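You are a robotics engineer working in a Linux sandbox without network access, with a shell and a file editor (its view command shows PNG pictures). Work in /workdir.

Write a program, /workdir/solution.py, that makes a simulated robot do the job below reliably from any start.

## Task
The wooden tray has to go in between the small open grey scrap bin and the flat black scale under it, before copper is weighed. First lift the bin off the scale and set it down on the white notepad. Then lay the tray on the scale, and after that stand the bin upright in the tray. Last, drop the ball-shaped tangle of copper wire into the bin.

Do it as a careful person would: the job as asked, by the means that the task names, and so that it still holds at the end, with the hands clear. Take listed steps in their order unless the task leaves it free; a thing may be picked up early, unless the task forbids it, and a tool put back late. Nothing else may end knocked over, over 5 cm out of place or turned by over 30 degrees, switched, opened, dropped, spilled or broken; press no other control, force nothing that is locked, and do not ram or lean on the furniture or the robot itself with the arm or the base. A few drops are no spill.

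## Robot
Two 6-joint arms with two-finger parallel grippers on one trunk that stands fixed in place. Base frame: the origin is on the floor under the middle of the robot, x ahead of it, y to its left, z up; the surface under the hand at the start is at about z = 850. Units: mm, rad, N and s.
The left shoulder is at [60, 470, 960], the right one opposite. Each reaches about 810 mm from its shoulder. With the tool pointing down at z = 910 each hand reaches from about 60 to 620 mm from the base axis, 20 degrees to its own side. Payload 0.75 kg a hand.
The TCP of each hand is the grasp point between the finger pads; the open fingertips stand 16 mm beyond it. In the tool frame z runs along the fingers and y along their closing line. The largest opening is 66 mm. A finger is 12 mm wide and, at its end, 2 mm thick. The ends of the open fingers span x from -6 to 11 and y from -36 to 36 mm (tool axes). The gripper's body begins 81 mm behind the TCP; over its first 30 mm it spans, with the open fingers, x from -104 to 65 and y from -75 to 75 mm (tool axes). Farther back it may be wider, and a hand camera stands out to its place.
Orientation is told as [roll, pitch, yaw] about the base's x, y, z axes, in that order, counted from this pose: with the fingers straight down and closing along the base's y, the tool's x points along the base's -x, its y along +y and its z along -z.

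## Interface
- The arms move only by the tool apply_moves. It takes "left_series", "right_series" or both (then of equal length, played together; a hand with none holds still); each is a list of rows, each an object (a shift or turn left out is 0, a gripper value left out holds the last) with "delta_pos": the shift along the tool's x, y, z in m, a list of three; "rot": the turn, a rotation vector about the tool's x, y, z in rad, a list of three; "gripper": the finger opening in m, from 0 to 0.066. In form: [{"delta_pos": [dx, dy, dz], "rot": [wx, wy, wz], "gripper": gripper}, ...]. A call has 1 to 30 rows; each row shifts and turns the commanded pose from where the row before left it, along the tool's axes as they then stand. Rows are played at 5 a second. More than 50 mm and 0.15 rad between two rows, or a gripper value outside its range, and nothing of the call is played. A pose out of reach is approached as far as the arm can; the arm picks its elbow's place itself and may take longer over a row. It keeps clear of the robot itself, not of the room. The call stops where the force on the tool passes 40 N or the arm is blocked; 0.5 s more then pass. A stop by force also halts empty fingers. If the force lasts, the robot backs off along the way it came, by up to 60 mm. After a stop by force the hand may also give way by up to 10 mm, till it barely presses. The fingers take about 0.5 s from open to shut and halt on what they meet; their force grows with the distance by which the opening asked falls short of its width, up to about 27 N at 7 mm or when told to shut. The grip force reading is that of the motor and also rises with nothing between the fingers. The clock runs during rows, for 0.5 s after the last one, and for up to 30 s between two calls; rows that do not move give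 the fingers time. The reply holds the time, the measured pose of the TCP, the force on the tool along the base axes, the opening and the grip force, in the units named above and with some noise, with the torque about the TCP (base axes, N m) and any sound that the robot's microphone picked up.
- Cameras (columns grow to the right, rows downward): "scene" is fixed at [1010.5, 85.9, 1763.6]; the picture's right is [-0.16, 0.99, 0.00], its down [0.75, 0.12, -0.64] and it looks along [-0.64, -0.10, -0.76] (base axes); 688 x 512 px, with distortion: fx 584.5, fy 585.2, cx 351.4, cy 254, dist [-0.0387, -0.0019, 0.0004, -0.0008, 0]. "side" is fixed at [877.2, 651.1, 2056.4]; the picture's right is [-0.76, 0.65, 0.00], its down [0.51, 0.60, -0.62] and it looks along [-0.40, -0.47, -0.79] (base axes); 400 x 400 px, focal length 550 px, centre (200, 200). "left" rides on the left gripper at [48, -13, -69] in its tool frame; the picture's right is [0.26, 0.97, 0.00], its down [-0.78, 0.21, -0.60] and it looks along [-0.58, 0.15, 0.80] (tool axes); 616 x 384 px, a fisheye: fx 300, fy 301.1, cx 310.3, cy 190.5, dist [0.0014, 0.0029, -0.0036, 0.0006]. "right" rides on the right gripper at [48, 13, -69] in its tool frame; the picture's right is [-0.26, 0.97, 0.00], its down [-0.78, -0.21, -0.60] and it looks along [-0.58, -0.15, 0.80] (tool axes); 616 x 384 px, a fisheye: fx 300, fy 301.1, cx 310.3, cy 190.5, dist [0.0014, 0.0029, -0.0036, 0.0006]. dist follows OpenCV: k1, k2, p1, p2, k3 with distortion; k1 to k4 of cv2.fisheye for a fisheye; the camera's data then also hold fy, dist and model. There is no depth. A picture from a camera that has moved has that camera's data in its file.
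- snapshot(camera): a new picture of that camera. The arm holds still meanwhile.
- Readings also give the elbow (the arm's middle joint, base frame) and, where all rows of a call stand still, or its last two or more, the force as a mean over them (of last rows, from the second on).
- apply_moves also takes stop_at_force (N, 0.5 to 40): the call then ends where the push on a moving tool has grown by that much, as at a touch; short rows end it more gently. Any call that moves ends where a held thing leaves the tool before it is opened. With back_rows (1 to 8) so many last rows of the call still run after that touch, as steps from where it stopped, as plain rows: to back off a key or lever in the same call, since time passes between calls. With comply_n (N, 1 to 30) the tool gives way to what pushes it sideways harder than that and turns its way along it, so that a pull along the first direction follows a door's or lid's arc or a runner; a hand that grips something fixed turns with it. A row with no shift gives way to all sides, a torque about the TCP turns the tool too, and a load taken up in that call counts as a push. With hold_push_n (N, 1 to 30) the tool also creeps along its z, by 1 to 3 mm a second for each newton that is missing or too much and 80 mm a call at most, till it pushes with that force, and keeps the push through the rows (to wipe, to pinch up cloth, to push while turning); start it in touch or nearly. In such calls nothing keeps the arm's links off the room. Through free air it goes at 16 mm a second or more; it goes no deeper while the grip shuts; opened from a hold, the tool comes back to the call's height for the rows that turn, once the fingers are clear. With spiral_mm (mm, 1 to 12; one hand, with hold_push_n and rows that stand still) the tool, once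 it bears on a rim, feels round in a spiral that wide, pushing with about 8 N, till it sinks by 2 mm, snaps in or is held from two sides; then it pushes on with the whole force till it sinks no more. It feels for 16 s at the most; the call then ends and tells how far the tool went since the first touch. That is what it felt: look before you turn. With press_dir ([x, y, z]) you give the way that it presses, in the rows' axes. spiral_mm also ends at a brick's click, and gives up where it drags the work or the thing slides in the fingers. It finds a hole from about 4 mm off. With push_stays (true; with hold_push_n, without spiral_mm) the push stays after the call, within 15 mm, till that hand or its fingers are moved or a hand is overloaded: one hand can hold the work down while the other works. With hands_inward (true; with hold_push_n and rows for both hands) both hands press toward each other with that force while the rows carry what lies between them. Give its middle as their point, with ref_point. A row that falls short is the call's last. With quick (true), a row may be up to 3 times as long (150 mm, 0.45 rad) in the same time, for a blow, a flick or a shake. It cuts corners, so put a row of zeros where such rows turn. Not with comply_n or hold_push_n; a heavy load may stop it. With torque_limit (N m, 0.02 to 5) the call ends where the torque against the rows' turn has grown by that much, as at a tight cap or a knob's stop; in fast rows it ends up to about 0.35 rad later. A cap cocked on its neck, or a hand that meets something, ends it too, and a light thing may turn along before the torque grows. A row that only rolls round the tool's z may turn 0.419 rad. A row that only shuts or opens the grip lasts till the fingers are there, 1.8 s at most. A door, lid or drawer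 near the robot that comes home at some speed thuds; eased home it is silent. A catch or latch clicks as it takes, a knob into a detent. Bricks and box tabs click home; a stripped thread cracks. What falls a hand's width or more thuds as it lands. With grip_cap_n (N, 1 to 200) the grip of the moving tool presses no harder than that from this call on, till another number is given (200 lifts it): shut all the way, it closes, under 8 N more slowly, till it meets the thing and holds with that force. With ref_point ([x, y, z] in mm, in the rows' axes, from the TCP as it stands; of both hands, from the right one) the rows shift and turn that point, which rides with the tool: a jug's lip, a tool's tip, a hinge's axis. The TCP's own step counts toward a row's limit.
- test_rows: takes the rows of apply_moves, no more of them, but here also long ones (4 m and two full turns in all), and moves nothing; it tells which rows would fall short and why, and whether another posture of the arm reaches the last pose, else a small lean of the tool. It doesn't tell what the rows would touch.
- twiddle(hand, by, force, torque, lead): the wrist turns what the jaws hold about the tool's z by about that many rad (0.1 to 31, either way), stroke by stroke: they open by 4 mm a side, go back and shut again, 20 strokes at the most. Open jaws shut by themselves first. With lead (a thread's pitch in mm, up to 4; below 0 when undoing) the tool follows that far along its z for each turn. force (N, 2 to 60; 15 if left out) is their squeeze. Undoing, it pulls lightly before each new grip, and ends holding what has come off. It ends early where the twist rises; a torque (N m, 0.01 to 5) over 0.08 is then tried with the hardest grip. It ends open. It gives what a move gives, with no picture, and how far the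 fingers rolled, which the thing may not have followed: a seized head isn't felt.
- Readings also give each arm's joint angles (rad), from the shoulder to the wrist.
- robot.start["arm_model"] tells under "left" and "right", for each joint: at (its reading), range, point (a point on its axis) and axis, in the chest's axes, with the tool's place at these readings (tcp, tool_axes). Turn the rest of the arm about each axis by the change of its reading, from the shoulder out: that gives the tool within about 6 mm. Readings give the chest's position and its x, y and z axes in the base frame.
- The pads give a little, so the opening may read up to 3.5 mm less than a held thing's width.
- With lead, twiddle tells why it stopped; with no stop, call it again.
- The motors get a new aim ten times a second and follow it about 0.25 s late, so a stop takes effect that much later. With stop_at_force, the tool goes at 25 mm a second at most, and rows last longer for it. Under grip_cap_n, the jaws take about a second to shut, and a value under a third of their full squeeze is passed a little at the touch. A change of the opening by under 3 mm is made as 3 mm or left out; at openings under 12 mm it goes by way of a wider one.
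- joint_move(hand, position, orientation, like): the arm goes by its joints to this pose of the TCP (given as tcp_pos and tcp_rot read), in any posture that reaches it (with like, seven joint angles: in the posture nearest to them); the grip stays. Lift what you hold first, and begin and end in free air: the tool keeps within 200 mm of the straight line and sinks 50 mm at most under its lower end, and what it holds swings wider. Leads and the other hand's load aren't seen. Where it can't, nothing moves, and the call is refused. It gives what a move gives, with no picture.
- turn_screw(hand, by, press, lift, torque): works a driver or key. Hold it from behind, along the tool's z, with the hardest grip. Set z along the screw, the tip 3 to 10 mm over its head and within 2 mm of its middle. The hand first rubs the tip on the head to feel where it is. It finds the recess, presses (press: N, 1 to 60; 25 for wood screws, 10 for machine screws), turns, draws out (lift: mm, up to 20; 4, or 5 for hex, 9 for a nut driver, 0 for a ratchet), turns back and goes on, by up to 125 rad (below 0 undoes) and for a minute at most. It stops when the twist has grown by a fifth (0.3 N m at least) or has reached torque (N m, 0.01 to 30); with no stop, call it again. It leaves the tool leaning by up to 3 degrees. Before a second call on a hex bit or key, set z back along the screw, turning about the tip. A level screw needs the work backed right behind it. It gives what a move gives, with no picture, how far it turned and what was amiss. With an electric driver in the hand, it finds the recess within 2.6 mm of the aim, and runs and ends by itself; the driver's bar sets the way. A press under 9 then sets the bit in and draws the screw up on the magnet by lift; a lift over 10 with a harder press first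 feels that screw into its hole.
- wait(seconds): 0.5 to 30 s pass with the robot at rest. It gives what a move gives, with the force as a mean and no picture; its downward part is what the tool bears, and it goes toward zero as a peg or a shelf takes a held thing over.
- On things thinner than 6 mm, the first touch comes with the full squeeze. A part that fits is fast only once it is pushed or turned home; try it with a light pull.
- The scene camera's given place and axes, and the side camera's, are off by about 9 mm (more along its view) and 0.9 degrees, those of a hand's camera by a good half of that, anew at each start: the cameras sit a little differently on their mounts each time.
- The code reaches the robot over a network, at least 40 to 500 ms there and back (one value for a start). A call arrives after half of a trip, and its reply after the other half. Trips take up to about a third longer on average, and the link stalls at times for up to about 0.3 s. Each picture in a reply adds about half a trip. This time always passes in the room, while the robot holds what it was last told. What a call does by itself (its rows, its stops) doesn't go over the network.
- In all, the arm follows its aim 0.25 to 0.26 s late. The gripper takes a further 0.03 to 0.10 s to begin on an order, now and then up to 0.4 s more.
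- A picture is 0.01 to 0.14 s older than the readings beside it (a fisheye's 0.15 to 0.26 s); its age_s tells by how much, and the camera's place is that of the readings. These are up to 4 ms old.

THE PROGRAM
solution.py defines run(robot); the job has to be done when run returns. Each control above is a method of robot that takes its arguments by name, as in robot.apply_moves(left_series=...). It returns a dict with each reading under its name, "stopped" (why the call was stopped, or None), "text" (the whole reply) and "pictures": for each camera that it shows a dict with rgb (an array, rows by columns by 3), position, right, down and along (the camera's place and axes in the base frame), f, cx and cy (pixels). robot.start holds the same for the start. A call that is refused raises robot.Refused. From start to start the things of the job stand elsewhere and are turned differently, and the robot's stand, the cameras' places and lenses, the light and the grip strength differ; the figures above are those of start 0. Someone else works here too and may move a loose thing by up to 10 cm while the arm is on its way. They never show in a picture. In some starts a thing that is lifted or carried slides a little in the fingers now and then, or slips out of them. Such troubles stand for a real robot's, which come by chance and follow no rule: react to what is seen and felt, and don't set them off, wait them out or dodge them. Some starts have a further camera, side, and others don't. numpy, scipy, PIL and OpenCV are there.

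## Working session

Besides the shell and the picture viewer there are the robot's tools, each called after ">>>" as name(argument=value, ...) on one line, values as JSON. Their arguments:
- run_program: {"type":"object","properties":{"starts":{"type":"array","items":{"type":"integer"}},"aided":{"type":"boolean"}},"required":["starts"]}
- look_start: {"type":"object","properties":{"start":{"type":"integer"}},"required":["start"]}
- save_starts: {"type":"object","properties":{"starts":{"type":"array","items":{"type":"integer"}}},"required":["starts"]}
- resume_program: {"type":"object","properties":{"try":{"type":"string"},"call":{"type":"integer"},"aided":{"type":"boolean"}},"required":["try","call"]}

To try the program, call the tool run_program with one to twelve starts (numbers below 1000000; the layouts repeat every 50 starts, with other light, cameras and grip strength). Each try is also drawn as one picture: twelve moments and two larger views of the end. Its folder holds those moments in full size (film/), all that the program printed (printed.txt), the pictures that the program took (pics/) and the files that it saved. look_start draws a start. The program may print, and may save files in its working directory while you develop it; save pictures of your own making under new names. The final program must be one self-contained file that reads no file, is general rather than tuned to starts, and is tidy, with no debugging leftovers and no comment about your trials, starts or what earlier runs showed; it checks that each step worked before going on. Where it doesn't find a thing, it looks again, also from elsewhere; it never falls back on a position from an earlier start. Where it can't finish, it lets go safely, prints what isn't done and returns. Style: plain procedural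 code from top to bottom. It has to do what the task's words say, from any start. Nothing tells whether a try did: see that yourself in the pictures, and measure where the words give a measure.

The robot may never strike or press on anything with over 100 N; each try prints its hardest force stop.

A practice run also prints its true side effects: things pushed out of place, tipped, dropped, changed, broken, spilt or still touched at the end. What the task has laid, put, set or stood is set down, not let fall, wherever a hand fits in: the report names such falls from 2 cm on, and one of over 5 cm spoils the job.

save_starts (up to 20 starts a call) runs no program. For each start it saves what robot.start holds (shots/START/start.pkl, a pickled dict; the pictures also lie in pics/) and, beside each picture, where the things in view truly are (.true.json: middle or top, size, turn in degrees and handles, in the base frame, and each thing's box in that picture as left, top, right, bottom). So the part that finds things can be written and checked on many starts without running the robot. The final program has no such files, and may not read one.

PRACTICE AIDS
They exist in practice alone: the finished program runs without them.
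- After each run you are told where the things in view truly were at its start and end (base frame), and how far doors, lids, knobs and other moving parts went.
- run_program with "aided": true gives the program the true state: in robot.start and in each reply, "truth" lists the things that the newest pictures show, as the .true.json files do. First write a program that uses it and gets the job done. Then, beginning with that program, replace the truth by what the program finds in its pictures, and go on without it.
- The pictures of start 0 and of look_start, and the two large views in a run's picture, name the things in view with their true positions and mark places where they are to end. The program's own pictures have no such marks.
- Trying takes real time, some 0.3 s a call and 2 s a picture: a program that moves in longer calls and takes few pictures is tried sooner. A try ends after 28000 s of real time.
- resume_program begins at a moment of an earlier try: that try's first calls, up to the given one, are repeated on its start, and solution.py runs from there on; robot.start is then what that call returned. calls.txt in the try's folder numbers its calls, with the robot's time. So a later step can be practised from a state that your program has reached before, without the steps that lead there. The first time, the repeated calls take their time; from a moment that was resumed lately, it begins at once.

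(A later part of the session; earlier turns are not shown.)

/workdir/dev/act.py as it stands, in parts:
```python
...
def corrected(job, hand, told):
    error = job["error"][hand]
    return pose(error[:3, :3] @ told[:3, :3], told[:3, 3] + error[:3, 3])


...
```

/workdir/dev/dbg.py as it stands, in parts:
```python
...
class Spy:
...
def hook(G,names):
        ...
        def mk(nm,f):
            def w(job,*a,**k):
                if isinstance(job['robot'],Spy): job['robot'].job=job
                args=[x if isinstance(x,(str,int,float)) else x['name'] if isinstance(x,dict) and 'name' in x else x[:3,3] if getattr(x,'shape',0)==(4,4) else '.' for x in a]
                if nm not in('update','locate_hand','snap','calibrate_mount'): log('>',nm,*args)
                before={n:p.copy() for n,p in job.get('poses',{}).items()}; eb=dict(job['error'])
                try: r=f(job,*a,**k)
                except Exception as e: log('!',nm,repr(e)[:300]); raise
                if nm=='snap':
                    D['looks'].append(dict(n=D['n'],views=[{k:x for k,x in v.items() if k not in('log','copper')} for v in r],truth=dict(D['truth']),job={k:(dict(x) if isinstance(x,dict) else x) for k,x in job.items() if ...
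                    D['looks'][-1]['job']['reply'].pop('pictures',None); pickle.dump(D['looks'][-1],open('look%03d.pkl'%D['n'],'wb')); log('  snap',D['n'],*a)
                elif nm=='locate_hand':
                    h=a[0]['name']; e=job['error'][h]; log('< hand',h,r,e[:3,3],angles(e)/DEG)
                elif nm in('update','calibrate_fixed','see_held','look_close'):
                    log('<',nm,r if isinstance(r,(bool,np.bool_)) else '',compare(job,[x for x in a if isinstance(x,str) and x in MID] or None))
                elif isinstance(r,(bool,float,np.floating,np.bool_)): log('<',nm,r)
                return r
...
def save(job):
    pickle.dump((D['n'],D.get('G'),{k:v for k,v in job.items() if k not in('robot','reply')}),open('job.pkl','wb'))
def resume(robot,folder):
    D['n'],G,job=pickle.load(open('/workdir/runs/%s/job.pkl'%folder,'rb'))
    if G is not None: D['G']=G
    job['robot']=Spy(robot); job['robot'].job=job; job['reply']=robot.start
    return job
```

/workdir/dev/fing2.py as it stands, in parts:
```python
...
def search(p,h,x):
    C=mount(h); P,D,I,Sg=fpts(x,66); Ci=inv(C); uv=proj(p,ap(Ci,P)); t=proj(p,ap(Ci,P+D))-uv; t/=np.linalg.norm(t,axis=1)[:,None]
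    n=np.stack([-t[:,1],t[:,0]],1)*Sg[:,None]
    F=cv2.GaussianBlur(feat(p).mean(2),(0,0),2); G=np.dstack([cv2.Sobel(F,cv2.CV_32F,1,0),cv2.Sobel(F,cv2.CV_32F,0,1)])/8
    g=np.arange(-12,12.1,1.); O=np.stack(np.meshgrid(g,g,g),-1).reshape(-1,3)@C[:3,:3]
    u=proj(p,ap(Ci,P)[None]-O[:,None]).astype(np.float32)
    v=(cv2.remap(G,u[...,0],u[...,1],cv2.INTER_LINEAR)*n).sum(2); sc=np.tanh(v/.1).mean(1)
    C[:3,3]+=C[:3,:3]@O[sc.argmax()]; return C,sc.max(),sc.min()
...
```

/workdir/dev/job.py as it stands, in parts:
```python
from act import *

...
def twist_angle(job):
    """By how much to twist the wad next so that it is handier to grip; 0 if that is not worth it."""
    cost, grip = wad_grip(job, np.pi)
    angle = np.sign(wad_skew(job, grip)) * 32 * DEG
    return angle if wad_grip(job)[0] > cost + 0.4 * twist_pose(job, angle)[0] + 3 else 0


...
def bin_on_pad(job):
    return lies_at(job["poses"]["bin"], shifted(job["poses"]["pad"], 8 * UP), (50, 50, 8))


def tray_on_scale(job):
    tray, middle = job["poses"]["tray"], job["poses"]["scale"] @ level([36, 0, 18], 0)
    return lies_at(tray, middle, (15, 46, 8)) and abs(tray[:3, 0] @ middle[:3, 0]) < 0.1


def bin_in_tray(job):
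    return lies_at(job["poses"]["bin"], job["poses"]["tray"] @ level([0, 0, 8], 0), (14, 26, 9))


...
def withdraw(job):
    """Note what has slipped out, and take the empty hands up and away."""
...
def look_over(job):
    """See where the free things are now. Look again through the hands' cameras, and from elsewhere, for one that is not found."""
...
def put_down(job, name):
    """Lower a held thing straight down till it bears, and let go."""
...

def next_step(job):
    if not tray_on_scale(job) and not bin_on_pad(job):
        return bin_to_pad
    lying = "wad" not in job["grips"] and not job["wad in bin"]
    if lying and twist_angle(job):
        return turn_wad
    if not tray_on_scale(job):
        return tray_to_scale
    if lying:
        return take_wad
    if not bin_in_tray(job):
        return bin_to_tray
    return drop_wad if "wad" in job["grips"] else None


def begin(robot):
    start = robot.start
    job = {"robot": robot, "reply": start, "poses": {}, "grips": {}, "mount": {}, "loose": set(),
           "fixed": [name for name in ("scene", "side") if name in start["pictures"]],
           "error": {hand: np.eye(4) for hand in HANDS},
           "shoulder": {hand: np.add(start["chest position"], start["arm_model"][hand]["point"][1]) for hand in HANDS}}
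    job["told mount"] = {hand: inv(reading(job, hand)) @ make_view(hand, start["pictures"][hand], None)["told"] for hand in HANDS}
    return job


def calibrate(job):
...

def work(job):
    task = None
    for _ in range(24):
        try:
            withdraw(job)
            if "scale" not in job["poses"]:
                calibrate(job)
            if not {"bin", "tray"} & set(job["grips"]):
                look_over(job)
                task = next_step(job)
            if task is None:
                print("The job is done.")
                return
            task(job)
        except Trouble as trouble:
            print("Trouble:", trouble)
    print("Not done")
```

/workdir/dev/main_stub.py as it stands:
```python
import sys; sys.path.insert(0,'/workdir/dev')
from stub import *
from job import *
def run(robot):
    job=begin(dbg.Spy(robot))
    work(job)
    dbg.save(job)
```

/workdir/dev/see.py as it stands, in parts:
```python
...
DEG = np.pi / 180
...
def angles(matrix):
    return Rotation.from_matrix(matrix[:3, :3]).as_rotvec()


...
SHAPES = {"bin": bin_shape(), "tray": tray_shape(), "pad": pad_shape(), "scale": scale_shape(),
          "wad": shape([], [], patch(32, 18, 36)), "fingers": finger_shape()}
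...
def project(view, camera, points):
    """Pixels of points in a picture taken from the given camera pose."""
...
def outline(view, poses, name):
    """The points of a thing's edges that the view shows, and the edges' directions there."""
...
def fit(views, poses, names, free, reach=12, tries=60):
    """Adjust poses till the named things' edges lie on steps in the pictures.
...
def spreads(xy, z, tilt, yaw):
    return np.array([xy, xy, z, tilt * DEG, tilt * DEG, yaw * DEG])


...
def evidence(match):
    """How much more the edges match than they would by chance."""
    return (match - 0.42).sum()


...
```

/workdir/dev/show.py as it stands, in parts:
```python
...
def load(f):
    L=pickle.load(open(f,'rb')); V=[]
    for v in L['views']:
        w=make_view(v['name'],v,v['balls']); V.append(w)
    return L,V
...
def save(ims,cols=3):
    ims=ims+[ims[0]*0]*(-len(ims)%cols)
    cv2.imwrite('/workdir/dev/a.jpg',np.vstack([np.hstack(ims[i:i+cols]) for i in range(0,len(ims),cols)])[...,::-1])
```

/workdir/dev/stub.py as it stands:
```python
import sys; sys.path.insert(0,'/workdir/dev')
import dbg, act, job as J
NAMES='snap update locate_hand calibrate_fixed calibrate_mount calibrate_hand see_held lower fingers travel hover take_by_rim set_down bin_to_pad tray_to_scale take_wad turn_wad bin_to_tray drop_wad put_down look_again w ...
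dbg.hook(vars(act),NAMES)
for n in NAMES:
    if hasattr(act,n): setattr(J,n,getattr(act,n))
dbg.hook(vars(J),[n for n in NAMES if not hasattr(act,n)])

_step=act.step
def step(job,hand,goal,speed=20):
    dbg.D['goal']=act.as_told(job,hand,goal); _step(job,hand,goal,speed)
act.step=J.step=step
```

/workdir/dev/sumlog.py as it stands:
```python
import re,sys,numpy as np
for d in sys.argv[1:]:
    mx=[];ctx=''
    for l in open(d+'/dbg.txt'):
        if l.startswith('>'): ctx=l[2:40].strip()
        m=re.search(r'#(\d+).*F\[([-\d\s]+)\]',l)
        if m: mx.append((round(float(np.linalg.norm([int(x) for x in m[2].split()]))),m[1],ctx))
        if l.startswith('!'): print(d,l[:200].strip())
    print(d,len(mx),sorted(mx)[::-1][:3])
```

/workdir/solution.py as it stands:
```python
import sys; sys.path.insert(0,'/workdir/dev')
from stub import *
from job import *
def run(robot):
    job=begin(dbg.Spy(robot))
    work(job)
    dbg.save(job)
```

```bash
cd /workdir; python3 - <<'E'
s=open('dev/job.py').read()
a=s.index('def next_step(job):'); b=s.index('def begin(robot):')
s=s[:a]+'''def next_step(job):
    """The step that is due, or None. The wad is picked up before the bin comes back and stands in the way."""
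    tries, lying = job["tries"], "wad" not in job["grips"] and not job["wad in bin"]
    if not tray_on_scale(job) and not bin_on_pad(job):
        return bin_to_pad
    if lying and tries[turn_wad] < 3 + tries[take_wad] and twist_angle(job):
        return turn_wad
    if not tray_on_scale(job):
        return tray_to_scale
    if lying and (tries[take_wad] < 4 or bin_in_tray(job)):
        return take_wad
    if not bin_in_tray(job):
        return bin_to_tray
    return drop_wad if "wad" in job["grips"] else None


'''+s[b:]
s=s.replace('''"mount": {}, "loose": set(),
''','''"mount": {}, "loose": set(), "tries": Counter(),
''')
a=s.index('def work(job):')
s=s[:a]+'''def work(job):
    """Look, do the step that is due, and so on. Returns whether the last look showed the job done."""
    task, troubles = None, 0
    while troubles < 16 and job["tries"][task] < 10:
        try:
            withdraw(job)
            if "scale" not in job["poses"]:
                calibrate(job)
            if not {"bin", "tray"} & set(job["grips"]):
                look_over(job)
                task = next_step(job)
            if task is None:
                return True
            job["tries"][task] += 1
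            task(job)
        except (Trouble, job["robot"].Refused) as trouble:
            print("Trouble:", trouble)
            troubles += 1
    return False


def give_up(job):
    """Put down what is held, take the hands clear and say what is not done."""
    for name in [*job["grips"], None]:
        try:
            put_down(job, name) if name else withdraw(job)
        except (Trouble, job["robot"].Refused) as trouble:
            print("Trouble:", trouble)
    known = "scale" in job["poses"]
    laid = known and tray_on_scale(job)
    for task, done in ((bin_to_pad, laid or known and bin_on_pad(job)), (tray_to_scale, laid),
                       (bin_to_tray, laid and bin_in_tray(job)), (drop_wad, job.get("wad in bin"))):
        if not done:
            print("Not done:", task.__doc__)


def run(robot):
    job = begin(robot)
    if work(job):
        print("The job is done.")
    else:
        give_up(job)
'''
s=s.replace('from act import *','from collections import Counter\nfrom act import *')
open('dev/job.py','w').write(s)
d=open('dev/dbg.py').read()
d=d.replace("for k,x in job.items() if k!='robot'}","for k,x in job.items() if k not in('robot','tries')}").replace("if k not in('robot','reply')}","if k not in('robot','reply','tries')}").replace("job['reply']=robot.start","job['reply']=robot.start; job['tries']=__import__('collections').Counter()")
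open('dev/dbg.py','w').write(d)
open('dev/main_stub.py','w').write('''import sys; sys.path.insert(0,'/workdir/dev')
from stub import *
def run(robot):
    J.run(dbg.Spy(robot))
''')
open('dev/sumlog.py','w').write('''import re,sys,numpy as np
for d in sys.argv[1:]:
    mx=[];ctx='';steps=[];err={}
    for l in open(d+'/dbg.txt'):
        if l.startswith('>'):
            ctx=l[2:30].strip()
            if ctx in 'bin_to_pad tray_to_scale take_wad turn_wad bin_to_tray drop_wad'.split() or ctx.startswith(('put_down','look_again')): steps.append(''.join(w[0] for w in ctx.split()[0].split('_')) if 'wad' not in ctx else ctx[:4])
        m=re.search(r'#(\\d+).*F\\[([-\\d\\s]+)\\]',l)
        if m: mx.append((round(float(np.linalg.norm([int(x) for x in m[2].split()]))),m[1]))
        if l.startswith('! ') and l.split()[1] in 'bin_to_pad tray_to_scale take_wad turn_wad bin_to_tray drop_wad'.split(): steps.append('!#%s'%mx[-1][1])
        if l.startswith(('< see_held','< update')):
            m=re.search(r'\\| (\\w+) .*\\(e \\[([^]]*)\\] (\\S+)',l)
            if m:
                e=np.linalg.norm([float(x) for x in m[2].split()]); k=l[2:5]
                if m[1]!='scale' and e>err.get(k,(0,))[0]: err[k]=(round(e,1),m[1],mx[-1][1])
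    print(d[5:],' '.join(steps),'| F',*max(mx),'| err',*[' '.join(map(str,(k,)+v)) for k,v in err.items()])
''')
E
cp dev/main_stub.py solution.py; python3 -c "import solution"; python3 dev/sumlog.py runs/021_*
```

```text
021_start16 btp turn tts take btt drop | F 33 182 | err upd 2.7 bin 209
021_start32 btp turn tts take btt drop | F 32 26 | err upd 1.7 bin 319
021_start37 btp turn tts take btt drop | F 34 285 | err upd 2.8 bin 298
021_start9 btp turn tts take tts put_ tts take btt drop | F 39 186 | err upd 2.1 bin 398
```

>>> run_program(starts=[1,2,3,4,5,6,7,14,25,31], aided=true)

```text
start 1: the program ran to its end; ended at 624 s after 467 calls; force stops 0; side effects: none; picture: runs/022_start1/film.png
truly, at the start (base frame, mm): parts bin middle [460.0, -60.0, 931.0], turned 90.0 degrees; notepad middle [350.0, -318.0, 854.0], turned -167.0 degrees; wooden tray middle [392.0, 215.0, 865.0], turned -86.0 degrees; kitchen scale pan top [458.0, -60.0, 868.0], turned -90.0 degrees; wooden tray top [392.0, 215.0, 858.0], turned -86.0 degrees; tangled copper wad middle [628.0, 81.0, 886.0], turned 3.0 degrees; parts bin top [460.0, -60.0, 873.0], turned 90.0 degrees; kitchen scale middle [440.0, -60.0, 859.0], turned -90.0 degrees
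truly, at the end (base frame, mm): parts bin middle [459.0, -71.0, 938.0], turned -176.0 degrees; notepad middle [350.0, -318.0, 854.0], turned -167.0 degrees; wooden tray middle [471.0, -71.0, 883.0], turned -89.0 degrees; wooden tray top [471.0, -71.0, 876.0], turned -89.0 degrees; tangled copper wad middle [441.0, -77.0, 910.0], turned -110.0 degrees; parts bin top [459.0, -71.0, 880.0], turned -176.0 degrees; kitchen scale tare button middle [354.0, -115.0, 869.0], slid to -0.0 (shut 0.0, open 2.0); kitchen scale middle [440.0, -60.0, 859.0], turned -90.0 degrees; varnish tin lid middle [600.0, -310.0, 857.0], turned 90.0 degrees; copper wire hank middle [622.0, 240.0, 858.0], turned 42.0 degrees; green scrap carton middle [674.0, 304.0, 915.0], turned 51.0 degrees
truly, parts that move: kitchen scale tare button slides from 0 (shut) to 2 (open) mm: -0 at the start, -0 to -0 on the way, -0 at the end; small red pliers handle turns from 0 (shut) to 32 (open) degrees: 0 at the start, 0 to 0 on the way, 0 at the end
Trouble: the hand does not find its place over the wad
Trouble: the hand does not find its place over the wad
Trouble: the hand does not find its place over the wad
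Trouble: the hand does not find its place over the wad
Trouble: the fingers do not get down round the wad
The job is done.

start 2: the program ran to its end; ended at 393 s after 265 calls; force stops 0; side effects: none; picture: runs/022_start2/film.png
truly, at the start (base frame, mm): parts bin middle [460.0, 40.0, 931.0], turned 90.0 degrees; notepad middle [393.0, -191.0, 854.0], turned -96.0 degrees; wooden tray middle [367.0, 326.0, 865.0], turned 99.0 degrees; kitchen scale pan top [458.0, 40.0, 868.0], turned -90.0 degrees; wooden tray top [367.0, 326.0, 858.0], turned 99.0 degrees; tangled copper wad middle [618.0, 195.0, 886.0], turned 109.0 degrees; parts bin top [460.0, 40.0, 873.0], turned 90.0 degrees; kitchen scale middle [440.0, 40.0, 859.0], turned -90.0 degrees; steel rule middle [624.0, -464.0, 851.0], turned 122.0 degrees
truly, at the end (base frame, mm): parts bin middle [465.0, 34.0, 938.0], turned 179.0 degrees; notepad middle [393.0, -191.0, 854.0], turned -96.0 degrees; wooden tray middle [466.0, 36.0, 883.0], turned 89.0 degrees; kitchen scale pan top [458.0, 40.0, 868.0], turned -90.0 degrees; wooden tray top [466.0, 36.0, 876.0], turned 89.0 degrees; tangled copper wad middle [444.0, 8.0, 910.0], turned -46.0 degrees; parts bin top [465.0, 34.0, 880.0], turned 179.0 degrees; kitchen scale tare button middle [354.0, -15.0, 869.0], slid to -0.0 (shut 0.0, open 2.0); kitchen scale middle [440.0, 40.0, 859.0], turned -90.0 degrees; copper wire hank middle [622.0, 340.0, 858.0], turned 42.0 degrees; varnish tin lid middle [600.0, -210.0, 857.0], turned 90.0 degrees; green scrap carton middle [674.0, 404.0, 915.0], turned 51.0 degrees
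truly, parts that move: kitchen scale tare button slides from 0 (shut) to 2 (open) mm: -0 at the start, -0 to -0 on the way, -0 at the end; small red pliers handle turns from 0 (shut) to 32 (open) degrees: 0 at the start, 0 to 0 on the way, 0 at the end
The job is done.

start 3: the program ran to its end; ended at 324 s after 271 calls; force stops 0; side effects: none; picture: runs/022_start3/film.png
truly, at the start (base frame, mm): parts bin middle [460.0, -10.0, 931.0], turned 90.0 degrees; notepad middle [338.0, -266.0, 854.0], turned -177.0 degrees; wooden tray middle [370.0, 255.0, 865.0], turned 176.0 degrees; kitchen scale pan top [458.0, -10.0, 868.0], turned -90.0 degrees; wooden tray top [370.0, 255.0, 858.0], turned 176.0 degrees; tangled copper wad middle [591.0, 129.0, 886.0], turned -93.0 degrees; parts bin top [460.0, -10.0, 873.0], turned 90.0 degrees; kitchen scale middle [440.0, -10.0, 859.0], turned -90.0 degrees; steel rule middle [624.0, -514.0, 851.0], turned 122.0 degrees
truly, at the end (base frame, mm): parts bin middle [473.0, -39.0, 938.0], turned -180.0 degrees; notepad middle [338.0, -266.0, 854.0], turned -177.0 degrees; wooden tray middle [471.0, -38.0, 883.0], turned 90.0 degrees; kitchen scale pan top [458.0, -10.0, 868.0], turned -90.0 degrees; wooden tray top [471.0, -38.0, 876.0], turned 90.0 degrees; tangled copper wad middle [501.0, -86.0, 928.0], turned 67.0 degrees; parts bin top [473.0, -39.0, 880.0], turned -180.0 degrees; kitchen scale tare button middle [354.0, -65.0, 869.0], slid to -0.0 (shut 0.0, open 2.0); varnish tin lid middle [600.0, -260.0, 857.0], turned 90.0 degrees; kitchen scale middle [440.0, -10.0, 859.0], turned -90.0 degrees; copper wire hank middle [622.0, 290.0, 858.0], turned 42.0 degrees
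truly, parts that move: kitchen scale tare button slides from 0 (shut) to 2 (open) mm: -0 at the start, -0 to -0 on the way, -0 at the end; small red pliers handle turns from 0 (shut) to 32 (open) degrees: 0 at the start, 0 to 0 on the way, 0 at the end
The job is done.

start 4: the program ran to its end; ended at 670 s after 553 calls; force stops 0; side effects: none; picture: runs/022_start4/film.png
truly, at the start (base frame, mm): parts bin middle [460.0, -10.0, 931.0], turned 90.0 degrees; notepad middle [397.0, -291.0, 854.0], turned 179.0 degrees; wooden tray middle [383.0, 255.0, 865.0], turned -175.0 degrees; kitchen scale pan top [458.0, -10.0, 868.0], turned -90.0 degrees; wooden tray top [383.0, 255.0, 858.0], turned -175.0 degrees; tangled copper wad middle [649.0, 138.0, 886.0], turned 6.0 degrees; parts bin top [460.0, -10.0, 873.0], turned 90.0 degrees; kitchen scale middle [440.0, -10.0, 859.0], turned -90.0 degrees; steel rule middle [624.0, -514.0, 851.0], turned 122.0 degrees
truly, at the end (base frame, mm): parts bin middle [465.0, -14.0, 938.0], turned -180.0 degrees; notepad middle [397.0, -291.0, 854.0], turned 178.0 degrees; wooden tray middle [471.0, -10.0, 883.0], turned 90.0 degrees; kitchen scale pan top [458.0, -10.0, 868.0], turned -90.0 degrees; tangled copper wad middle [442.0, 5.0, 910.0], turned 81.0 degrees; parts bin top [465.0, -14.0, 880.0], turned -180.0 degrees; kitchen scale tare button middle [354.0, -65.0, 869.0], slid to -0.0 (shut 0.0, open 2.0); copper wire hank middle [613.0, 302.0, 858.0], turned 39.0 degrees; varnish tin lid middle [600.0, -260.0, 857.0], turned 90.0 degrees; kitchen scale middle [440.0, -10.0, 859.0], turned -90.0 degrees; green scrap carton middle [669.0, 363.0, 915.0], turned 48.0 degrees
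truly, parts that move: kitchen scale tare button slides from 0 (shut) to 2 (open) mm: -0 at the start, -0 to -0 on the way, -0 at the end; small red pliers handle turns from 0 (shut) to 32 (open) degrees: 0 at the start, 0 to 0 on the way, 0 at the end
Trouble: the hand does not find its place over the wad
Trouble: the hand does not find its place over the wad
Trouble: the hand does not find its place over the wad
Trouble: the fingers do not get down round the wad
Trouble: the hand does not find its place over the wad
Trouble: the fingers do not get down round the wad
Trouble: the hand does not find its place over the wad
Trouble: the fingers do not get down round the wad
The job is done.

start 5: the program ran to its end; ended at 352 s after 301 calls; force stops 0; side effects: none; picture: runs/022_start5/film.png
truly, at the start (base frame, mm): parts bin middle [460.0, 40.0, 931.0], turned 90.0 degrees; notepad middle [394.0, -256.0, 854.0], turned -10.0 degrees; wooden tray middle [366.0, 285.0, 865.0], turned 97.0 degrees; kitchen scale pan top [458.0, 40.0, 868.0], turned -90.0 degrees; wooden tray top [366.0, 285.0, 858.0], turned 97.0 degrees; tangled copper wad middle [590.0, 186.0, 886.0], turned -92.0 degrees; parts bin top [460.0, 40.0, 873.0], turned 90.0 degrees; kitchen scale middle [440.0, 40.0, 859.0], turned -90.0 degrees; steel rule middle [624.0, -464.0, 851.0], turned 122.0 degrees
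truly, at the end (base frame, mm): parts bin middle [469.0, 14.0, 938.0], turned -177.0 degrees; notepad middle [394.0, -256.0, 854.0], turned -10.0 degrees; wooden tray middle [474.0, 17.0, 883.0], turned 93.0 degrees; kitchen scale pan top [459.0, 39.0, 868.0], turned -89.0 degrees; tangled copper wad middle [479.0, -40.0, 910.0], turned -174.0 degrees; kitchen scale tare button middle [357.0, -19.0, 869.0], slid to -0.0 (shut 0.0, open 2.0); kitchen scale middle [441.0, 38.0, 859.0], turned -89.0 degrees; copper wire hank middle [622.0, 340.0, 858.0], turned 42.0 degrees; varnish tin lid middle [600.0, -210.0, 857.0], turned 90.0 degrees
truly, parts that move: kitchen scale tare button slides from 0 (shut) to 2 (open) mm: 1.1 at the start, -0 to 1.6 on the way, -0 at the end; varnish brush bristles turns from -40 (shut) to 40 (open) degrees: 0.1 at the start, 0.1 to 0.1 on the way, 0.1 at the end
Trouble: the right arm stopped in row 6 (right hand): the held thing left the tool; the commanded pose is now the measured one
The job is done.

start 6: the program ran to its end; ended at 440 s after 280 calls; force stops 0; side effects: none; picture: runs/022_start6/film.png
truly, at the start (base frame, mm): parts bin middle [460.0, -10.0, 931.0], turned 90.0 degrees; notepad middle [374.0, -329.0, 854.0], turned 172.0 degrees; wooden tray middle [384.0, 272.0, 865.0], turned 177.0 degrees; kitchen scale pan top [458.0, -10.0, 868.0], turned -90.0 degrees; wooden tray top [384.0, 272.0, 858.0], turned 177.0 degrees; tangled copper wad middle [637.0, 136.0, 886.0], turned -85.0 degrees; parts bin top [460.0, -10.0, 873.0], turned 90.0 degrees; kitchen scale middle [440.0, -10.0, 859.0], turned -90.0 degrees; steel rule middle [624.0, -514.0, 851.0], turned 122.0 degrees
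truly, at the end (base frame, mm): parts bin middle [462.0, -11.0, 938.0], turned -179.0 degrees; notepad middle [374.0, -329.0, 854.0], turned 172.0 degrees; wooden tray middle [469.0, -13.0, 883.0], turned 90.0 degrees; tangled copper wad middle [482.0, 66.0, 922.0], turned -89.0 degrees; kitchen scale tare button middle [354.0, -65.0, 869.0], slid to -0.0 (shut 0.0, open 2.0); varnish tin lid middle [600.0, -260.0, 857.0], turned 90.0 degrees; kitchen scale middle [440.0, -10.0, 859.0], turned -90.0 degrees; copper wire hank middle [622.0, 290.0, 858.0], turned 42.0 degrees; green scrap carton middle [674.0, 354.0, 915.0], turned 51.0 degrees
truly, parts that move: kitchen scale tare button slides from 0 (shut) to 2 (open) mm: -0 at the start, -0 to -0 on the way, -0 at the end; small red pliers handle turns from 0 (shut) to 32 (open) degrees: 0 at the start, 0 to 0 on the way, 0 at the end
The job is done.

start 7: the program ran to its end; ended at 1070 s after 679 calls; force stops 0; side effects: none; picture: runs/022_start7/film.png
truly, at the start (base frame, mm): parts bin middle [460.0, -60.0, 931.0], turned 90.0 degrees; notepad middle [338.0, -324.0, 854.0], turned 13.0 degrees; wooden tray middle [368.0, 187.0, 865.0], turned 77.0 degrees; kitchen scale pan top [458.0, -60.0, 868.0], turned -90.0 degrees; wooden tray top [368.0, 187.0, 858.0], turned 77.0 degrees; tangled copper wad middle [559.0, 88.0, 886.0], turned 92.0 degrees; parts bin top [460.0, -60.0, 873.0], turned 90.0 degrees; kitchen scale middle [440.0, -60.0, 859.0], turned -90.0 degrees; kettle base plug middle [271.0, 800.0, 990.0], turned 90.0 degrees; copper wire hank middle [470.0, 680.0, 855.0], turned 69.0 degrees
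truly, at the end (base frame, mm): parts bin middle [469.0, -79.0, 938.0], turned -180.0 degrees; notepad middle [338.0, -324.0, 854.0], turned 13.0 degrees; wooden tray middle [468.0, -79.0, 883.0], turned 89.0 degrees; kitchen scale pan top [458.0, -60.0, 868.0], turned -90.0 degrees; tangled copper wad middle [458.0, -99.0, 910.0], turned 171.0 degrees; kitchen scale tare button middle [354.0, -115.0, 869.0], slid to -0.0 (shut 0.0, open 2.0); kitchen scale middle [440.0, -60.0, 859.0], turned -90.0 degrees; varnish tin lid middle [600.0, -310.0, 857.0], turned 90.0 degrees; copper wire hank middle [622.0, 240.0, 858.0], turned 42.0 degrees; green scrap carton middle [674.0, 304.0, 915.0], turned 51.0 degrees
truly, parts that move: kitchen scale tare button slides from 0 (shut) to 2 (open) mm: -0 at the start, -0 to -0 on the way, -0 at the end; small red pliers handle turns from 0 (shut) to 32 (open) degrees: 0 at the start, 0 to 0 on the way, 0 at the end
Trouble: the hand does not find its place over the wad
Trouble: the hand does not find its place over the wad
Trouble: the hand does not find its place over the wad
Trouble: the hand does not find its place over the wad
Trouble: the hand does not find its place over the wad
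Trouble: the hand does not find its place over the wad
Trouble: the hand does not find its place over the wad
Trouble: the hand does not find its place over the wad
Trouble: the hand does not find its place over the wad
Trouble: the hand does not find its place over the wad
Trouble: the hand does not find its place over the wad
Trouble: the left hand does not get to its place
The job is done.

start 14: the program ran to its end; ended at 365 s after 308 calls; force stops 0; side effects: none; picture: runs/022_start14/film.png
truly, at the start (base frame, mm): parts bin middle [460.0, -60.0, 931.0], turned 90.0 degrees; notepad middle [365.0, -306.0, 854.0], turned 114.0 degrees; wooden tray middle [367.0, 246.0, 865.0], turned 73.0 degrees; kitchen scale pan top [458.0, -60.0, 868.0], turned -90.0 degrees; wooden tray top [367.0, 246.0, 858.0], turned 73.0 degrees; tangled copper wad middle [629.0, 76.0, 886.0], turned 102.0 degrees; parts bin top [460.0, -60.0, 873.0], turned 90.0 degrees; kitchen scale middle [440.0, -60.0, 859.0], turned -90.0 degrees
truly, at the end (base frame, mm): parts bin middle [468.0, -71.0, 938.0], turned 180.0 degrees; notepad middle [365.0, -306.0, 854.0], turned 114.0 degrees; wooden tray middle [467.0, -67.0, 883.0], turned 90.0 degrees; kitchen scale pan top [458.0, -60.0, 868.0], turned -90.0 degrees; tangled copper wad middle [481.0, -42.0, 916.0], turned 42.0 degrees; parts bin top [468.0, -71.0, 880.0], turned 180.0 degrees; kitchen scale tare button middle [354.0, -115.0, 869.0], slid to -0.0 (shut 0.0, open 2.0); kitchen scale middle [440.0, -60.0, 859.0], turned -90.0 degrees; varnish tin lid middle [600.0, -310.0, 857.0], turned 90.0 degrees; copper wire hank middle [633.0, 243.0, 858.0], turned 45.0 degrees; green scrap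 carton middle [682.0, 309.0, 915.0], turned 54.0 degrees
truly, parts that move: kitchen scale tare button slides from 0 (shut) to 2 (open) mm: -0 at the start, -0 to -0 on the way, -0 at the end; small red pliers handle turns from 0 (shut) to 32 (open) degrees: 0 at the start, 0 to 0 on the way, 0 at the end
The job is done.

start 25: the program ran to its end; ended at 125 s after 129 calls; force stops 0; side effects: none; picture: runs/022_start25/film.png
truly, at the start (base frame, mm): parts bin middle [460.0, 40.0, 931.0], turned 90.0 degrees; notepad middle [358.0, -199.0, 854.0], turned -178.0 degrees; wooden tray middle [352.0, 334.0, 865.0], turned -86.0 degrees; kitchen scale pan top [458.0, 40.0, 868.0], turned -90.0 degrees; wooden tray top [352.0, 334.0, 858.0], turned -86.0 degrees; tangled copper wad middle [649.0, 185.0, 886.0], turned -177.0 degrees; parts bin top [460.0, 40.0, 873.0], turned 90.0 degrees; kitchen scale middle [440.0, 40.0, 859.0], turned -90.0 degrees; steel rule middle [624.0, -464.0, 851.0], turned 122.0 degrees
truly, at the end (base frame, mm): parts bin middle [360.0, -195.0, 920.0], turned 61.0 degrees; notepad middle [358.0, -199.0, 854.0], turned -178.0 degrees; wooden tray middle [352.0, 334.0, 865.0], turned -86.0 degrees; kitchen scale pan top [458.0, 40.0, 868.0], turned -90.0 degrees; wooden tray top [352.0, 334.0, 858.0], turned -86.0 degrees; tangled copper wad middle [660.0, 189.0, 886.0], turned -98.0 degrees; parts bin top [360.0, -195.0, 862.0], turned 61.0 degrees; copper wire hank middle [622.0, 340.0, 858.0], turned 42.0 degrees; green scrap carton middle [674.0, 404.0, 915.0], turned 51.0 degrees; copper wire hank middle [673.0, 384.0, 858.0], turned 51.0 degrees; small red pliers middle [780.0, 347.0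, 855.0], turned -124.0 degrees; small red pliers handle middle [797.0, 344.0, 855.0], turned to 0.0 degrees (shut 0.0, open 32.0); spliced lead middle [600.0, -20.0, 853.0], turned 102.0 degrees; blue wire offcut middle [863.0, 270.0, 855.0], turned -34.0 degrees; cardboard sheet middle [865.0, 92.0, 852.0], turned 83.0 degrees; large motor stator middle [896.0, 92.0, 944.0], turned 97.0 degrees
truly, parts that move: kitchen scale tare button slides from 0 (shut) to 2 (open) mm: -0 at the start, -0 to -0 on the way, -0 at the end; small red pliers handle turns from 0 (shut) to 32 (open) degrees: 0 at the start, 0 to 0 on the way, 0 at the end
Trouble: 0.06609999999999999 is not a number from 0 to 0.066
Trouble: 0.06609999999999999 is not a number from 0 to 0.066
Trouble: 0.06609999999999999 is not a number from 0 to 0.066
Trouble: 0.06609999999999999 is not a number from 0 to 0.066
Trouble: 0.06609999999999999 is not a number from 0 to 0.066
Trouble: 0.06609999999999999 is not a number from 0 to 0.066
Trouble: 0.06609999999999999 is not a number from 0 to 0.066
Trouble: 0.06609999999999999 is not a number from 0 to 0.066
Trouble: 0.06609999999999999 is not a number from 0 to 0.066
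Trouble: 0.06609999999999999 is not a number from 0 to 0.066
Trouble: 0.06609999999999999 is not a number from 0 to 0.066
Trouble: 0.06609999999999999 is not a number from 0 to 0.066
Trouble: 0.06609999999999999 is not a number from 0 to 0.066
Trouble: 0.06609999999999999 is not a number from 0 to 0.066
Trouble: 0.06609999999999999 is not a number from 0 to 0.066
Trouble: 0.06609999999999999 is not a number from 0 to 0.066
Trouble: 0.06609999999999999 is not a number from 0 to 0.066
Not done: None
Not done: None
Not done: None

start 31: the program ran to its end; ended at 115 s after 108 calls; force stops 0; side effects: none; picture: runs/022_start31/film.png
truly, at the start (base frame, mm): parts bin middle [460.0, -10.0, 931.0], turned 90.0 degrees; notepad middle [369.0, -279.0, 854.0], turned -36.0 degrees; wooden tray middle [373.0, 249.0, 865.0], turned -111.0 degrees; kitchen scale pan top [458.0, -10.0, 868.0], turned -90.0 degrees; wooden tray top [373.0, 249.0, 858.0], turned -111.0 degrees; tangled copper wad middle [597.0, 139.0, 886.0], turned 176.0 degrees; parts bin top [460.0, -10.0, 873.0], turned 90.0 degrees; kitchen scale middle [440.0, -10.0, 859.0], turned -90.0 degrees; steel rule middle [624.0, -514.0, 851.0], turned 122.0 degrees
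truly, at the end (base frame, mm): parts bin middle [369.0, -279.0, 920.0], turned 95.0 degrees; notepad middle [369.0, -279.0, 854.0], turned -36.0 degrees; wooden tray middle [373.0, 249.0, 865.0], turned -111.0 degrees; kitchen scale pan top [458.0, -10.0, 868.0], turned -90.0 degrees; wooden tray top [373.0, 249.0, 858.0], turned -111.0 degrees; tangled copper wad middle [600.0, 139.0, 886.0], turned -143.0 degrees; parts bin top [369.0, -279.0, 862.0], turned 95.0 degrees; copper wire hank middle [622.0, 290.0, 858.0], turned 42.0 degrees; green scrap carton middle [674.0, 354.0, 915.0], turned 51.0 degrees; copper wire hank middle [673.0, 334.0, 858.0], turned 51.0 degrees; kitchen scale middle [440.0, -10.0, 859.0], turned -90.0 degrees; spliced lead middle [600.0, -70.0, 853.0], turned 102.0 degrees; small red pliers middle [780.0, 297.0, 855.0], turned -124.0 degrees; small red pliers handle middle [797.0, 294.0, 855.0], turned to 0.0 degrees (shut 0.0, open 32.0); blue wire offcut middle [863.0, 220.0, 855.0], turned -34.0 degrees; cardboard sheet middle [865.0, 42.0, 852.0], turned 83.0 degrees
truly, parts that move: kitchen scale tare button slides from 0 (shut) to 2 (open) mm: -0 at the start, -0 to -0 on the way, -0 at the end; small red pliers handle turns from 0 (shut) to 32 (open) degrees: 0 at the start, 0 to 0 on the way, 0 at the end
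Trouble: 0.06609999999999999 is not a number from 0 to 0.066
Trouble: 0.06609999999999999 is not a number from 0 to 0.066
Trouble: 0.06609999999999999 is not a number from 0 to 0.066
Trouble: 0.06609999999999999 is not a number from 0 to 0.066
Trouble: 0.06609999999999999 is not a number from 0 to 0.066
Trouble: 0.06609999999999999 is not a number from 0 to 0.066
Trouble: 0.06609999999999999 is not a number from 0 to 0.066
Trouble: 0.06609999999999999 is not a number from 0 to 0.066
Trouble: 0.06609999999999999 is not a number from 0 to 0.066
Trouble: 0.06609999999999999 is not a number from 0 to 0.066
Trouble: 0.06609999999999999 is not a number from 0 to 0.066
Trouble: 0.06609999999999999 is not a number from 0 to 0.066
Trouble: 0.06609999999999999 is not a number from 0 to 0.066
Trouble: 0.06609999999999999 is not a number from 0 to 0.066
Trouble: 0.06609999999999999 is not a number from 0 to 0.066
Trouble: 0.06609999999999999 is not a number from 0 to 0.066
Trouble: 0.06609999999999999 is not a number from 0 to 0.066
Not done: None
Not done: None
Not done: None
```

```bash
cd /workdir; python3 dev/sumlog.py runs/022_*; for s in 1 7; do echo == $s; grep -E '^(< update True  \| wad|< hand left|> (turn_wad|take_wad|travel left \[[56]))' runs/022_start$s/dbg.txt | cut -c1-110 | head -24; done
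```

```text
022_start1 btp turn tts take !#198 take !#231 take !#264 take !#297 btt take !#412 take drop | F 33 401 | err upd 3.2 bin 464 see 4.6 bin 367
022_start14 btp turn tts take btt drop | F 32 85 | err upd 1.4 bin 305 see 2.4 bin 271
022_start2 btp tts take btt drop | F 32 24 | err upd 3.5 bin 169 see 4.1 bin 58
022_start25 btp turn | F 26 25 | err upd 1.2 bin 20 see 3.1 bin 33
022_start3 btp tts take btt drop | F 30 151 | err upd 2.2 bin 181 see 3.3 bin 193
022_start31 btp turn | F 24 37 | err upd 3.0 bin 69 see 3.0 bin 58
022_start4 btp turn !#81 turn !#114 turn !#147 tts take !#258 turn !#275 take !#319 turn !#336 take !#380 turn take btt drop | F 33 308 | err upd 4.4 bin 550 see 3.9 bin 514
022_start5 btp tts take btt !#202 btt drop | F 29 26 | err upd 3.7 bin 212 see 2.9 bin 54
022_start6 btp tts take btt drop | F 24 264 | err upd 3.3 bin 277 see 4.7 bin 220
022_start7 btp turn !#78 turn !#110 turn !#142 tts take !#258 turn !#291 take !#324 turn !#357 take !#390 turn !#423 take !#456 turn !#489 btt take !#595 turn take drop | F 35 258 | err upd 2.0 bin 655 see 2.2 bin 32
== 1
< hand left True [-8.9  0.1  0.8] [-2.6 -2.5  2.8]
< update True  | wad [622.6  87.1 886. ] y92.6 t0.0 (e [-0.3  0.2  0.1] -0 T0)
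< update True  | wad [622.7  87.1 886. ] y92.7 t0.0 (e [-0.2  0.2  0.1] -0 T0)
> turn_wad
> travel left [617.4  90.  952. ] 975.0
< update True  | wad [622.7  87.1 886. ] y92.8 t0.0 (e [-0.2  0.2  0.1] -0 T0)
< hand left True [-13.5   2.    8.8] [-3.4 -2.   2.9]
< update True  | wad [622.   79.7 886. ] y124.4 t0.0 (e [ 0.2 -0.1  0.1] -1 T0)
> travel left [616.5  82.3 952. ] 975.0
< update True  | wad [622.1  79.7 886. ] y124.1 t0.0 (e [ 0.3 -0.2  0.1] -1 T0)
< hand left True [-16.3  -1.2   7.9] [-3.  -1.7  2.3]
< update True  | wad [626.4  80.7 886. ] y158.6 t0.0 (e [ 0.5 -0.2  0.1] -1 T0)
< update True  | wad [626.3  80.7 886. ] y159.0 t0.0 (e [ 0.4 -0.2  0.1] -1 T0)
< hand left True [-3.9  7.4  2.2] [-0.6 -0.7  4.8]
< update True  | wad [626.1  80.6 886. ] y159.4 t0.0 (e [ 0.2 -0.2  0.1] -1 T0)
> take_wad
> travel left [615.3  84.5 951. ] 975.0
< update True  | wad [626.1  80.6 886. ] y159.5 t0.0 (e [ 0.2 -0.3  0.1] -0 T0)
< hand left False [-3.9  7.4  2.2] [-0.6 -0.7  4.8]
> travel left [615.3  84.4 951. ] 975.0
< update True  | wad [626.1  80.6 886. ] y159.6 t0.0 (e [ 0.2 -0.3  0.1] -0 T0)
< hand left False [-3.9  7.4  2.2] [-0.6 -0.7  4.8]
> travel left [615.3  84.4 951. ] 975.0
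< update True  | wad [626.1  80.6 886. ] y159.5 t0.0 (e [ 0.3 -0.3  0.1] -0 T0)
== 7
< hand left True [8.9 1.3 2.6] [ 2.7 -1.1  2.5]
< update True  | wad [565.   83.9 886. ] y0.8 t0.0 (e [-0.   0.6  0.1] -1 T0)
< update True  | wad [565.1  83.9 886. ] y0.9 t0.0 (e [0.1 0.5 0.1] -1 T0)
> turn_wad
> travel left [561.6  86.6 952. ] 975.0
< update True  | wad [565.2  83.9 886. ] y0.7 t0.0 (e [0.1 0.6 0.1] -1 T0)
< hand left False [8.9 1.3 2.6] [ 2.7 -1.1  2.5]
> travel left [561.6  86.6 952. ] 975.0
< update True  | wad [565.2  83.9 886. ] y0.8 t0.0 (e [0.1 0.6 0.1] -1 T0)
< hand left False [8.9 1.3 2.6] [ 2.7 -1.1  2.5]
> travel left [561.6  86.6 952. ] 975.0
< update True  | wad [565.2  83.9 886. ] y0.8 t0.0 (e [0.1 0.6 0.1] -1 T0)
< hand left False [8.9 1.3 2.6] [ 2.7 -1.1  2.5]
> travel left [561.6  86.6 952. ] 975.0
< update True  | wad [565.2  83.9 886. ] y0.8 t0.0 (e [0.1 0.5 0.1] -1 T0)
< hand left False [8.9 1.3 2.6] [ 2.7 -1.1  2.5]
< update True  | wad [565.1  83.9 886. ] y0.9 t0.0 (e [0.1 0.5 0.1] -1 T0)
> turn_wad
> travel left [561.6  86.6 952. ] 975.0
< update True  | wad [565.2  83.9 886. ] y0.8 t0.0 (e [0.1 0.6 0.1] -1 T0)
< hand left False [8.9 1.3 2.6] [ 2.7 -1.1  2.5]
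> travel left [561.6  86.6 952. ] 975.0
< update True  | wad [565.2  83.9 886. ] y0.8 t0.0 (e [0.1 0.6 0.1] -1 T0)
< hand left False [8.9 1.3 2.6] [ 2.7 -1.1  2.5]
```

```bash
cd /workdir; cat dev/show.py; cat dev/t14.py; ls runs/022_start1/*.pkl | tr '\n' ' ' | sed 's#runs/022_start1/##g'; echo; ls runs/022_start7/*.pkl | head -12 | tr '\n' ' '| sed 's#runs/022_start7/##g'; echo;  ls runs/022_start4/*.pkl | head -16 | tr '\n' ' '| sed 's#runs/022_start4/##g'; grep -n -B3 'hand left False' runs/022_start{1,7,4}/dbg.txt | grep snap | awk '{print $1,$3}' | sed 's#runs/022_##;s#/dbg.txt-[0-9]*-##' | tr '\n' ';'
```

```text
import sys; sys.path.insert(0,'/workdir/dev')
import pickle,numpy as np,cv2
from see import *
import act
def load(f):
    L=pickle.load(open(f,'rb')); V=[]
    for v in L['views']:
        w=make_view(v['name'],v,v['balls']); V.append(w)
    return L,V
def overlay(v,poses,names,size=500,half=170):
    cam=poses[v['name']]; c=project(v,cam,placed(poses[names[0]],[[0,0,40]]))[0]
    h=half*v['f']/norm(cam[:3,3]-poses[names[0]][:3,3]); s=size/(2*h); o=c-h
    im=cv2.warpAffine(v['rgb'],np.array([[s,0,-s*o[0]],[0,s,-s*o[1]]]),(size,size),flags=cv2.INTER_CUBIC)
    for n in names:
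        p,_=outline(v,poses,n)
        for q in (project(v,cam,p)-o)*s: cv2.circle(im,(int(q[0]),int(q[1])),1,(0,255,0),-1)
    return im
def save(ims,cols=3):
    ims=ims+[ims[0]*0]*(-len(ims)%cols)
    cv2.imwrite('/workdir/dev/a.jpg',np.vstack([np.hstack(ims[i:i+cols]) for i in range(0,len(ims),cols)])[...,::-1])
from t13 import *
import show,sys
ims=[]
for s in map(int,sys.argv[1:]):
    job=full(s); P=job['poses']; v,D=job['clutter']; CPw=placed(P['scale']@CF,CP); P['bin']=pad_goal(job); P['tray']=tray_goal(job)
    g=wad_grip(job); rgb=v['rgb'].copy(); rgb[D<0]=rgb[D<0]*0.5+[127,0,127]
    c=project(v,P['scene'],P['wad'][:3,3])+[20,-35]; h=90; k=500/(2*h); o=c-h
    im=cv2.warpAffine(rgb,np.array([[k,0,-k*o[0]],[0,k,-k*o[1]]]),(500,500),flags=cv2.INTER_NEAREST)
    B=placed(g,BODY)
    for pts,col,r in((CPw,(0,255,255),1),(B[B[:,2]<980],(255,255,0),3),(placed(P['tray'],SHAPES['tray']['points']),(255,128,0),1)):
        for q in (project(v,P['scene'],pts)-o)*k: cv2.circle(im,(int(q[0]),int(q[1])),r,col,-1)
    ims.append(im)
show.save(ims)
look007.pkl look010.pkl look013.pkl look016.pkl look024.pkl look036.pkl look043.pkl look052.pkl look061.pkl look071.pkl look081.pkl look094.pkl look100.pkl look113.pkl look124.pkl look127.pkl look136.pkl look149.pkl look153.pkl look163.pkl look170.pkl look180.pkl look192.pkl look202.pkl look206.pkl look210.pkl look214.pkl look225.pkl look235.pkl look239.pkl look243.pkl look247.pkl look258.pkl look268.pkl look272.pkl look276.pkl look280.pkl look291.pkl look301.pkl look305.pkl look309.pkl look313.pkl look324.pkl look331.pkl look343.pkl look351.pkl look361.pkl look371.pkl look383.pkl look395.pkl look407.pkl look423.pkl look434.pkl look447.pkl look467.pkl 
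look007.pkl look010.pkl look013.pkl look016.pkl look024.pkl look036.pkl look043.pkl look052.pkl look062.pkl look072.pkl look082.pkl look086.pkl 
look007.pkl look010.pkl look013.pkl look016.pkl look024.pkl look037.pkl look044.pkl look053.pkl look063.pkl look075.pkl look085.pkl look089.pkl look093.pkl look097.pkl look108.pkl look118.pkl start1 202;start1 206;start1 210;start1 214;start1 235;start1 239;start1 243;start1 247;start1 268;start1 272;start1 276;start1 280;start1 301;start1 305;start1 309;start1 313;start7 82;start7 86;start7 90;start7 94;start7 114;start7 118;start7 122;start7 126;start7 146;start7 150;start7 154;start7 158;start7 262;start7 266;start7 270;start7 274;start7 295;start7 299;start7 303;start7 307;start7 328;start7 332;start7 336;start7 340;start7 361;start7 365;start7 369;start7 373;start7 394;start7 398;start7 402;start7 406;start7 427;start7 431;start7 435;start7 439;start7 460;start7 464;start7 468;start7 472;start7 493;start7 497;start7 501;start7 505;start4 85;start4 89;start4 93;start4 97;start4 118;start4 122;start4 126;start4 130;start4 151;start4 155;start4 159;start4 163;start4 279;start4 283;start4 287;start4 291;start4 340;start4 344;start4 348;start4 352;
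```

```bash
cd /workdir/dev; cat > t15.py <<'E'
from show import *
import act
ims=[]
for f in sys.argv[1:]:
    s,n=f.split(':'); L,V=load('/workdir/runs/%s/look%03d.pkl'%(s,int(n))); job=L['job']; v=V[-1]; hand=v['name']
    told=v['told']@inv(job['told mount'][hand]); guess=act.corrected(job,hand,told); P=dict(job['poses'],**{hand:guess@job['mount'][hand]})
    names=[n for n in P if n in SHAPES]
    Q,m=fit([v],P,names,{hand:(guess[:3,3],spreads(4,3,1.2,1.2))},26,200)
    print(f,{k:(len(x),round(x.sum(),1)) for k,x in m.items()},evidence(np.concatenate(list(m.values()))).round(1),(Q[hand]@inv(job['mount'][hand]))[:3,3]-guess[:3,3],angles(Q[hand]@inv(P[hand]))/DEG)
    im=v['rgb'].copy()
    for PP,col in((P,(255,0,255)),(Q,(0,255,0))):
        for n in names:
            p,_=outline(v,PP,n)
            for q in project(v,PP[hand],p): cv2.circle(im,(int(q[0]),int(q[1])),2,col,-1)
    ims.append(im)
save(ims,2)
E
python3 t15.py 022_start1:202 022_start7:82 022_start4:85 022_start7:262 022_start4:279 022_start1:81
```

```text
022_start1:202 {'bin': (0, np.float64(0.0)), 'tray': (0, np.float64(0.0)), 'pad': (0, np.float64(0.0)), 'wad': (24, np.float64(2.4)), 'scale': (0, np.float64(0.0))} -7.7 [0.55000175 2.23593329 0.2494494 ] [ 0.19296776 -0.0871405   0.15787673]
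022_start7:82 {'bin': (0, np.float64(0.0)), 'tray': (0, np.float64(0.0)), 'pad': (0, np.float64(0.0)), 'wad': (25, np.float64(1.9)), 'scale': (17, np.float64(11.2))} -4.5 [-1.90440256  0.85910044  0.74261597] [ 0.55865527  0.66916847 -0.19179793]
022_start4:85 {'bin': (0, np.float64(0.0)), 'tray': (0, np.float64(0.0)), 'pad': (0, np.float64(0.0)), 'wad': (26, np.float64(10.7)), 'scale': (0, np.float64(0.0))} -0.2 [-2.8675362  -9.72643483  0.51129602] [-1.41868027  0.04187091 -0.02804948]
022_start7:262 {'bin': (0, np.float64(0.0)), 'tray': (0, np.float64(0.0)), 'pad': (0, np.float64(0.0)), 'wad': (23, np.float64(3.6)), 'scale': (0, np.float64(0.0))} -6.1 [ 5.21340392 -0.58172453  4.22013317] [ 0.21045468 -0.78133945 -0.16997167]
022_start4:279 {'bin': (0, np.float64(0.0)), 'tray': (0, np.float64(0.0)), 'pad': (0, np.float64(0.0)), 'wad': (25, np.float64(9.9)), 'scale': (0, np.float64(0.0))} -0.6 [ 8.04145524 -6.10549569  4.27278538] [ 0.21023621 -0.73673104 -0.55715391]
022_start1:81 {'bin': (0, np.float64(0.0)), 'tray': (0, np.float64(0.0)), 'pad': (0, np.float64(0.0)), 'wad': (26, np.float64(19.4)), 'scale': (0, np.float64(0.0))} 8.5 [-4.53431674  1.36470544  8.12500368] [-0.56116544  0.41228845 -0.0308787 ]
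```

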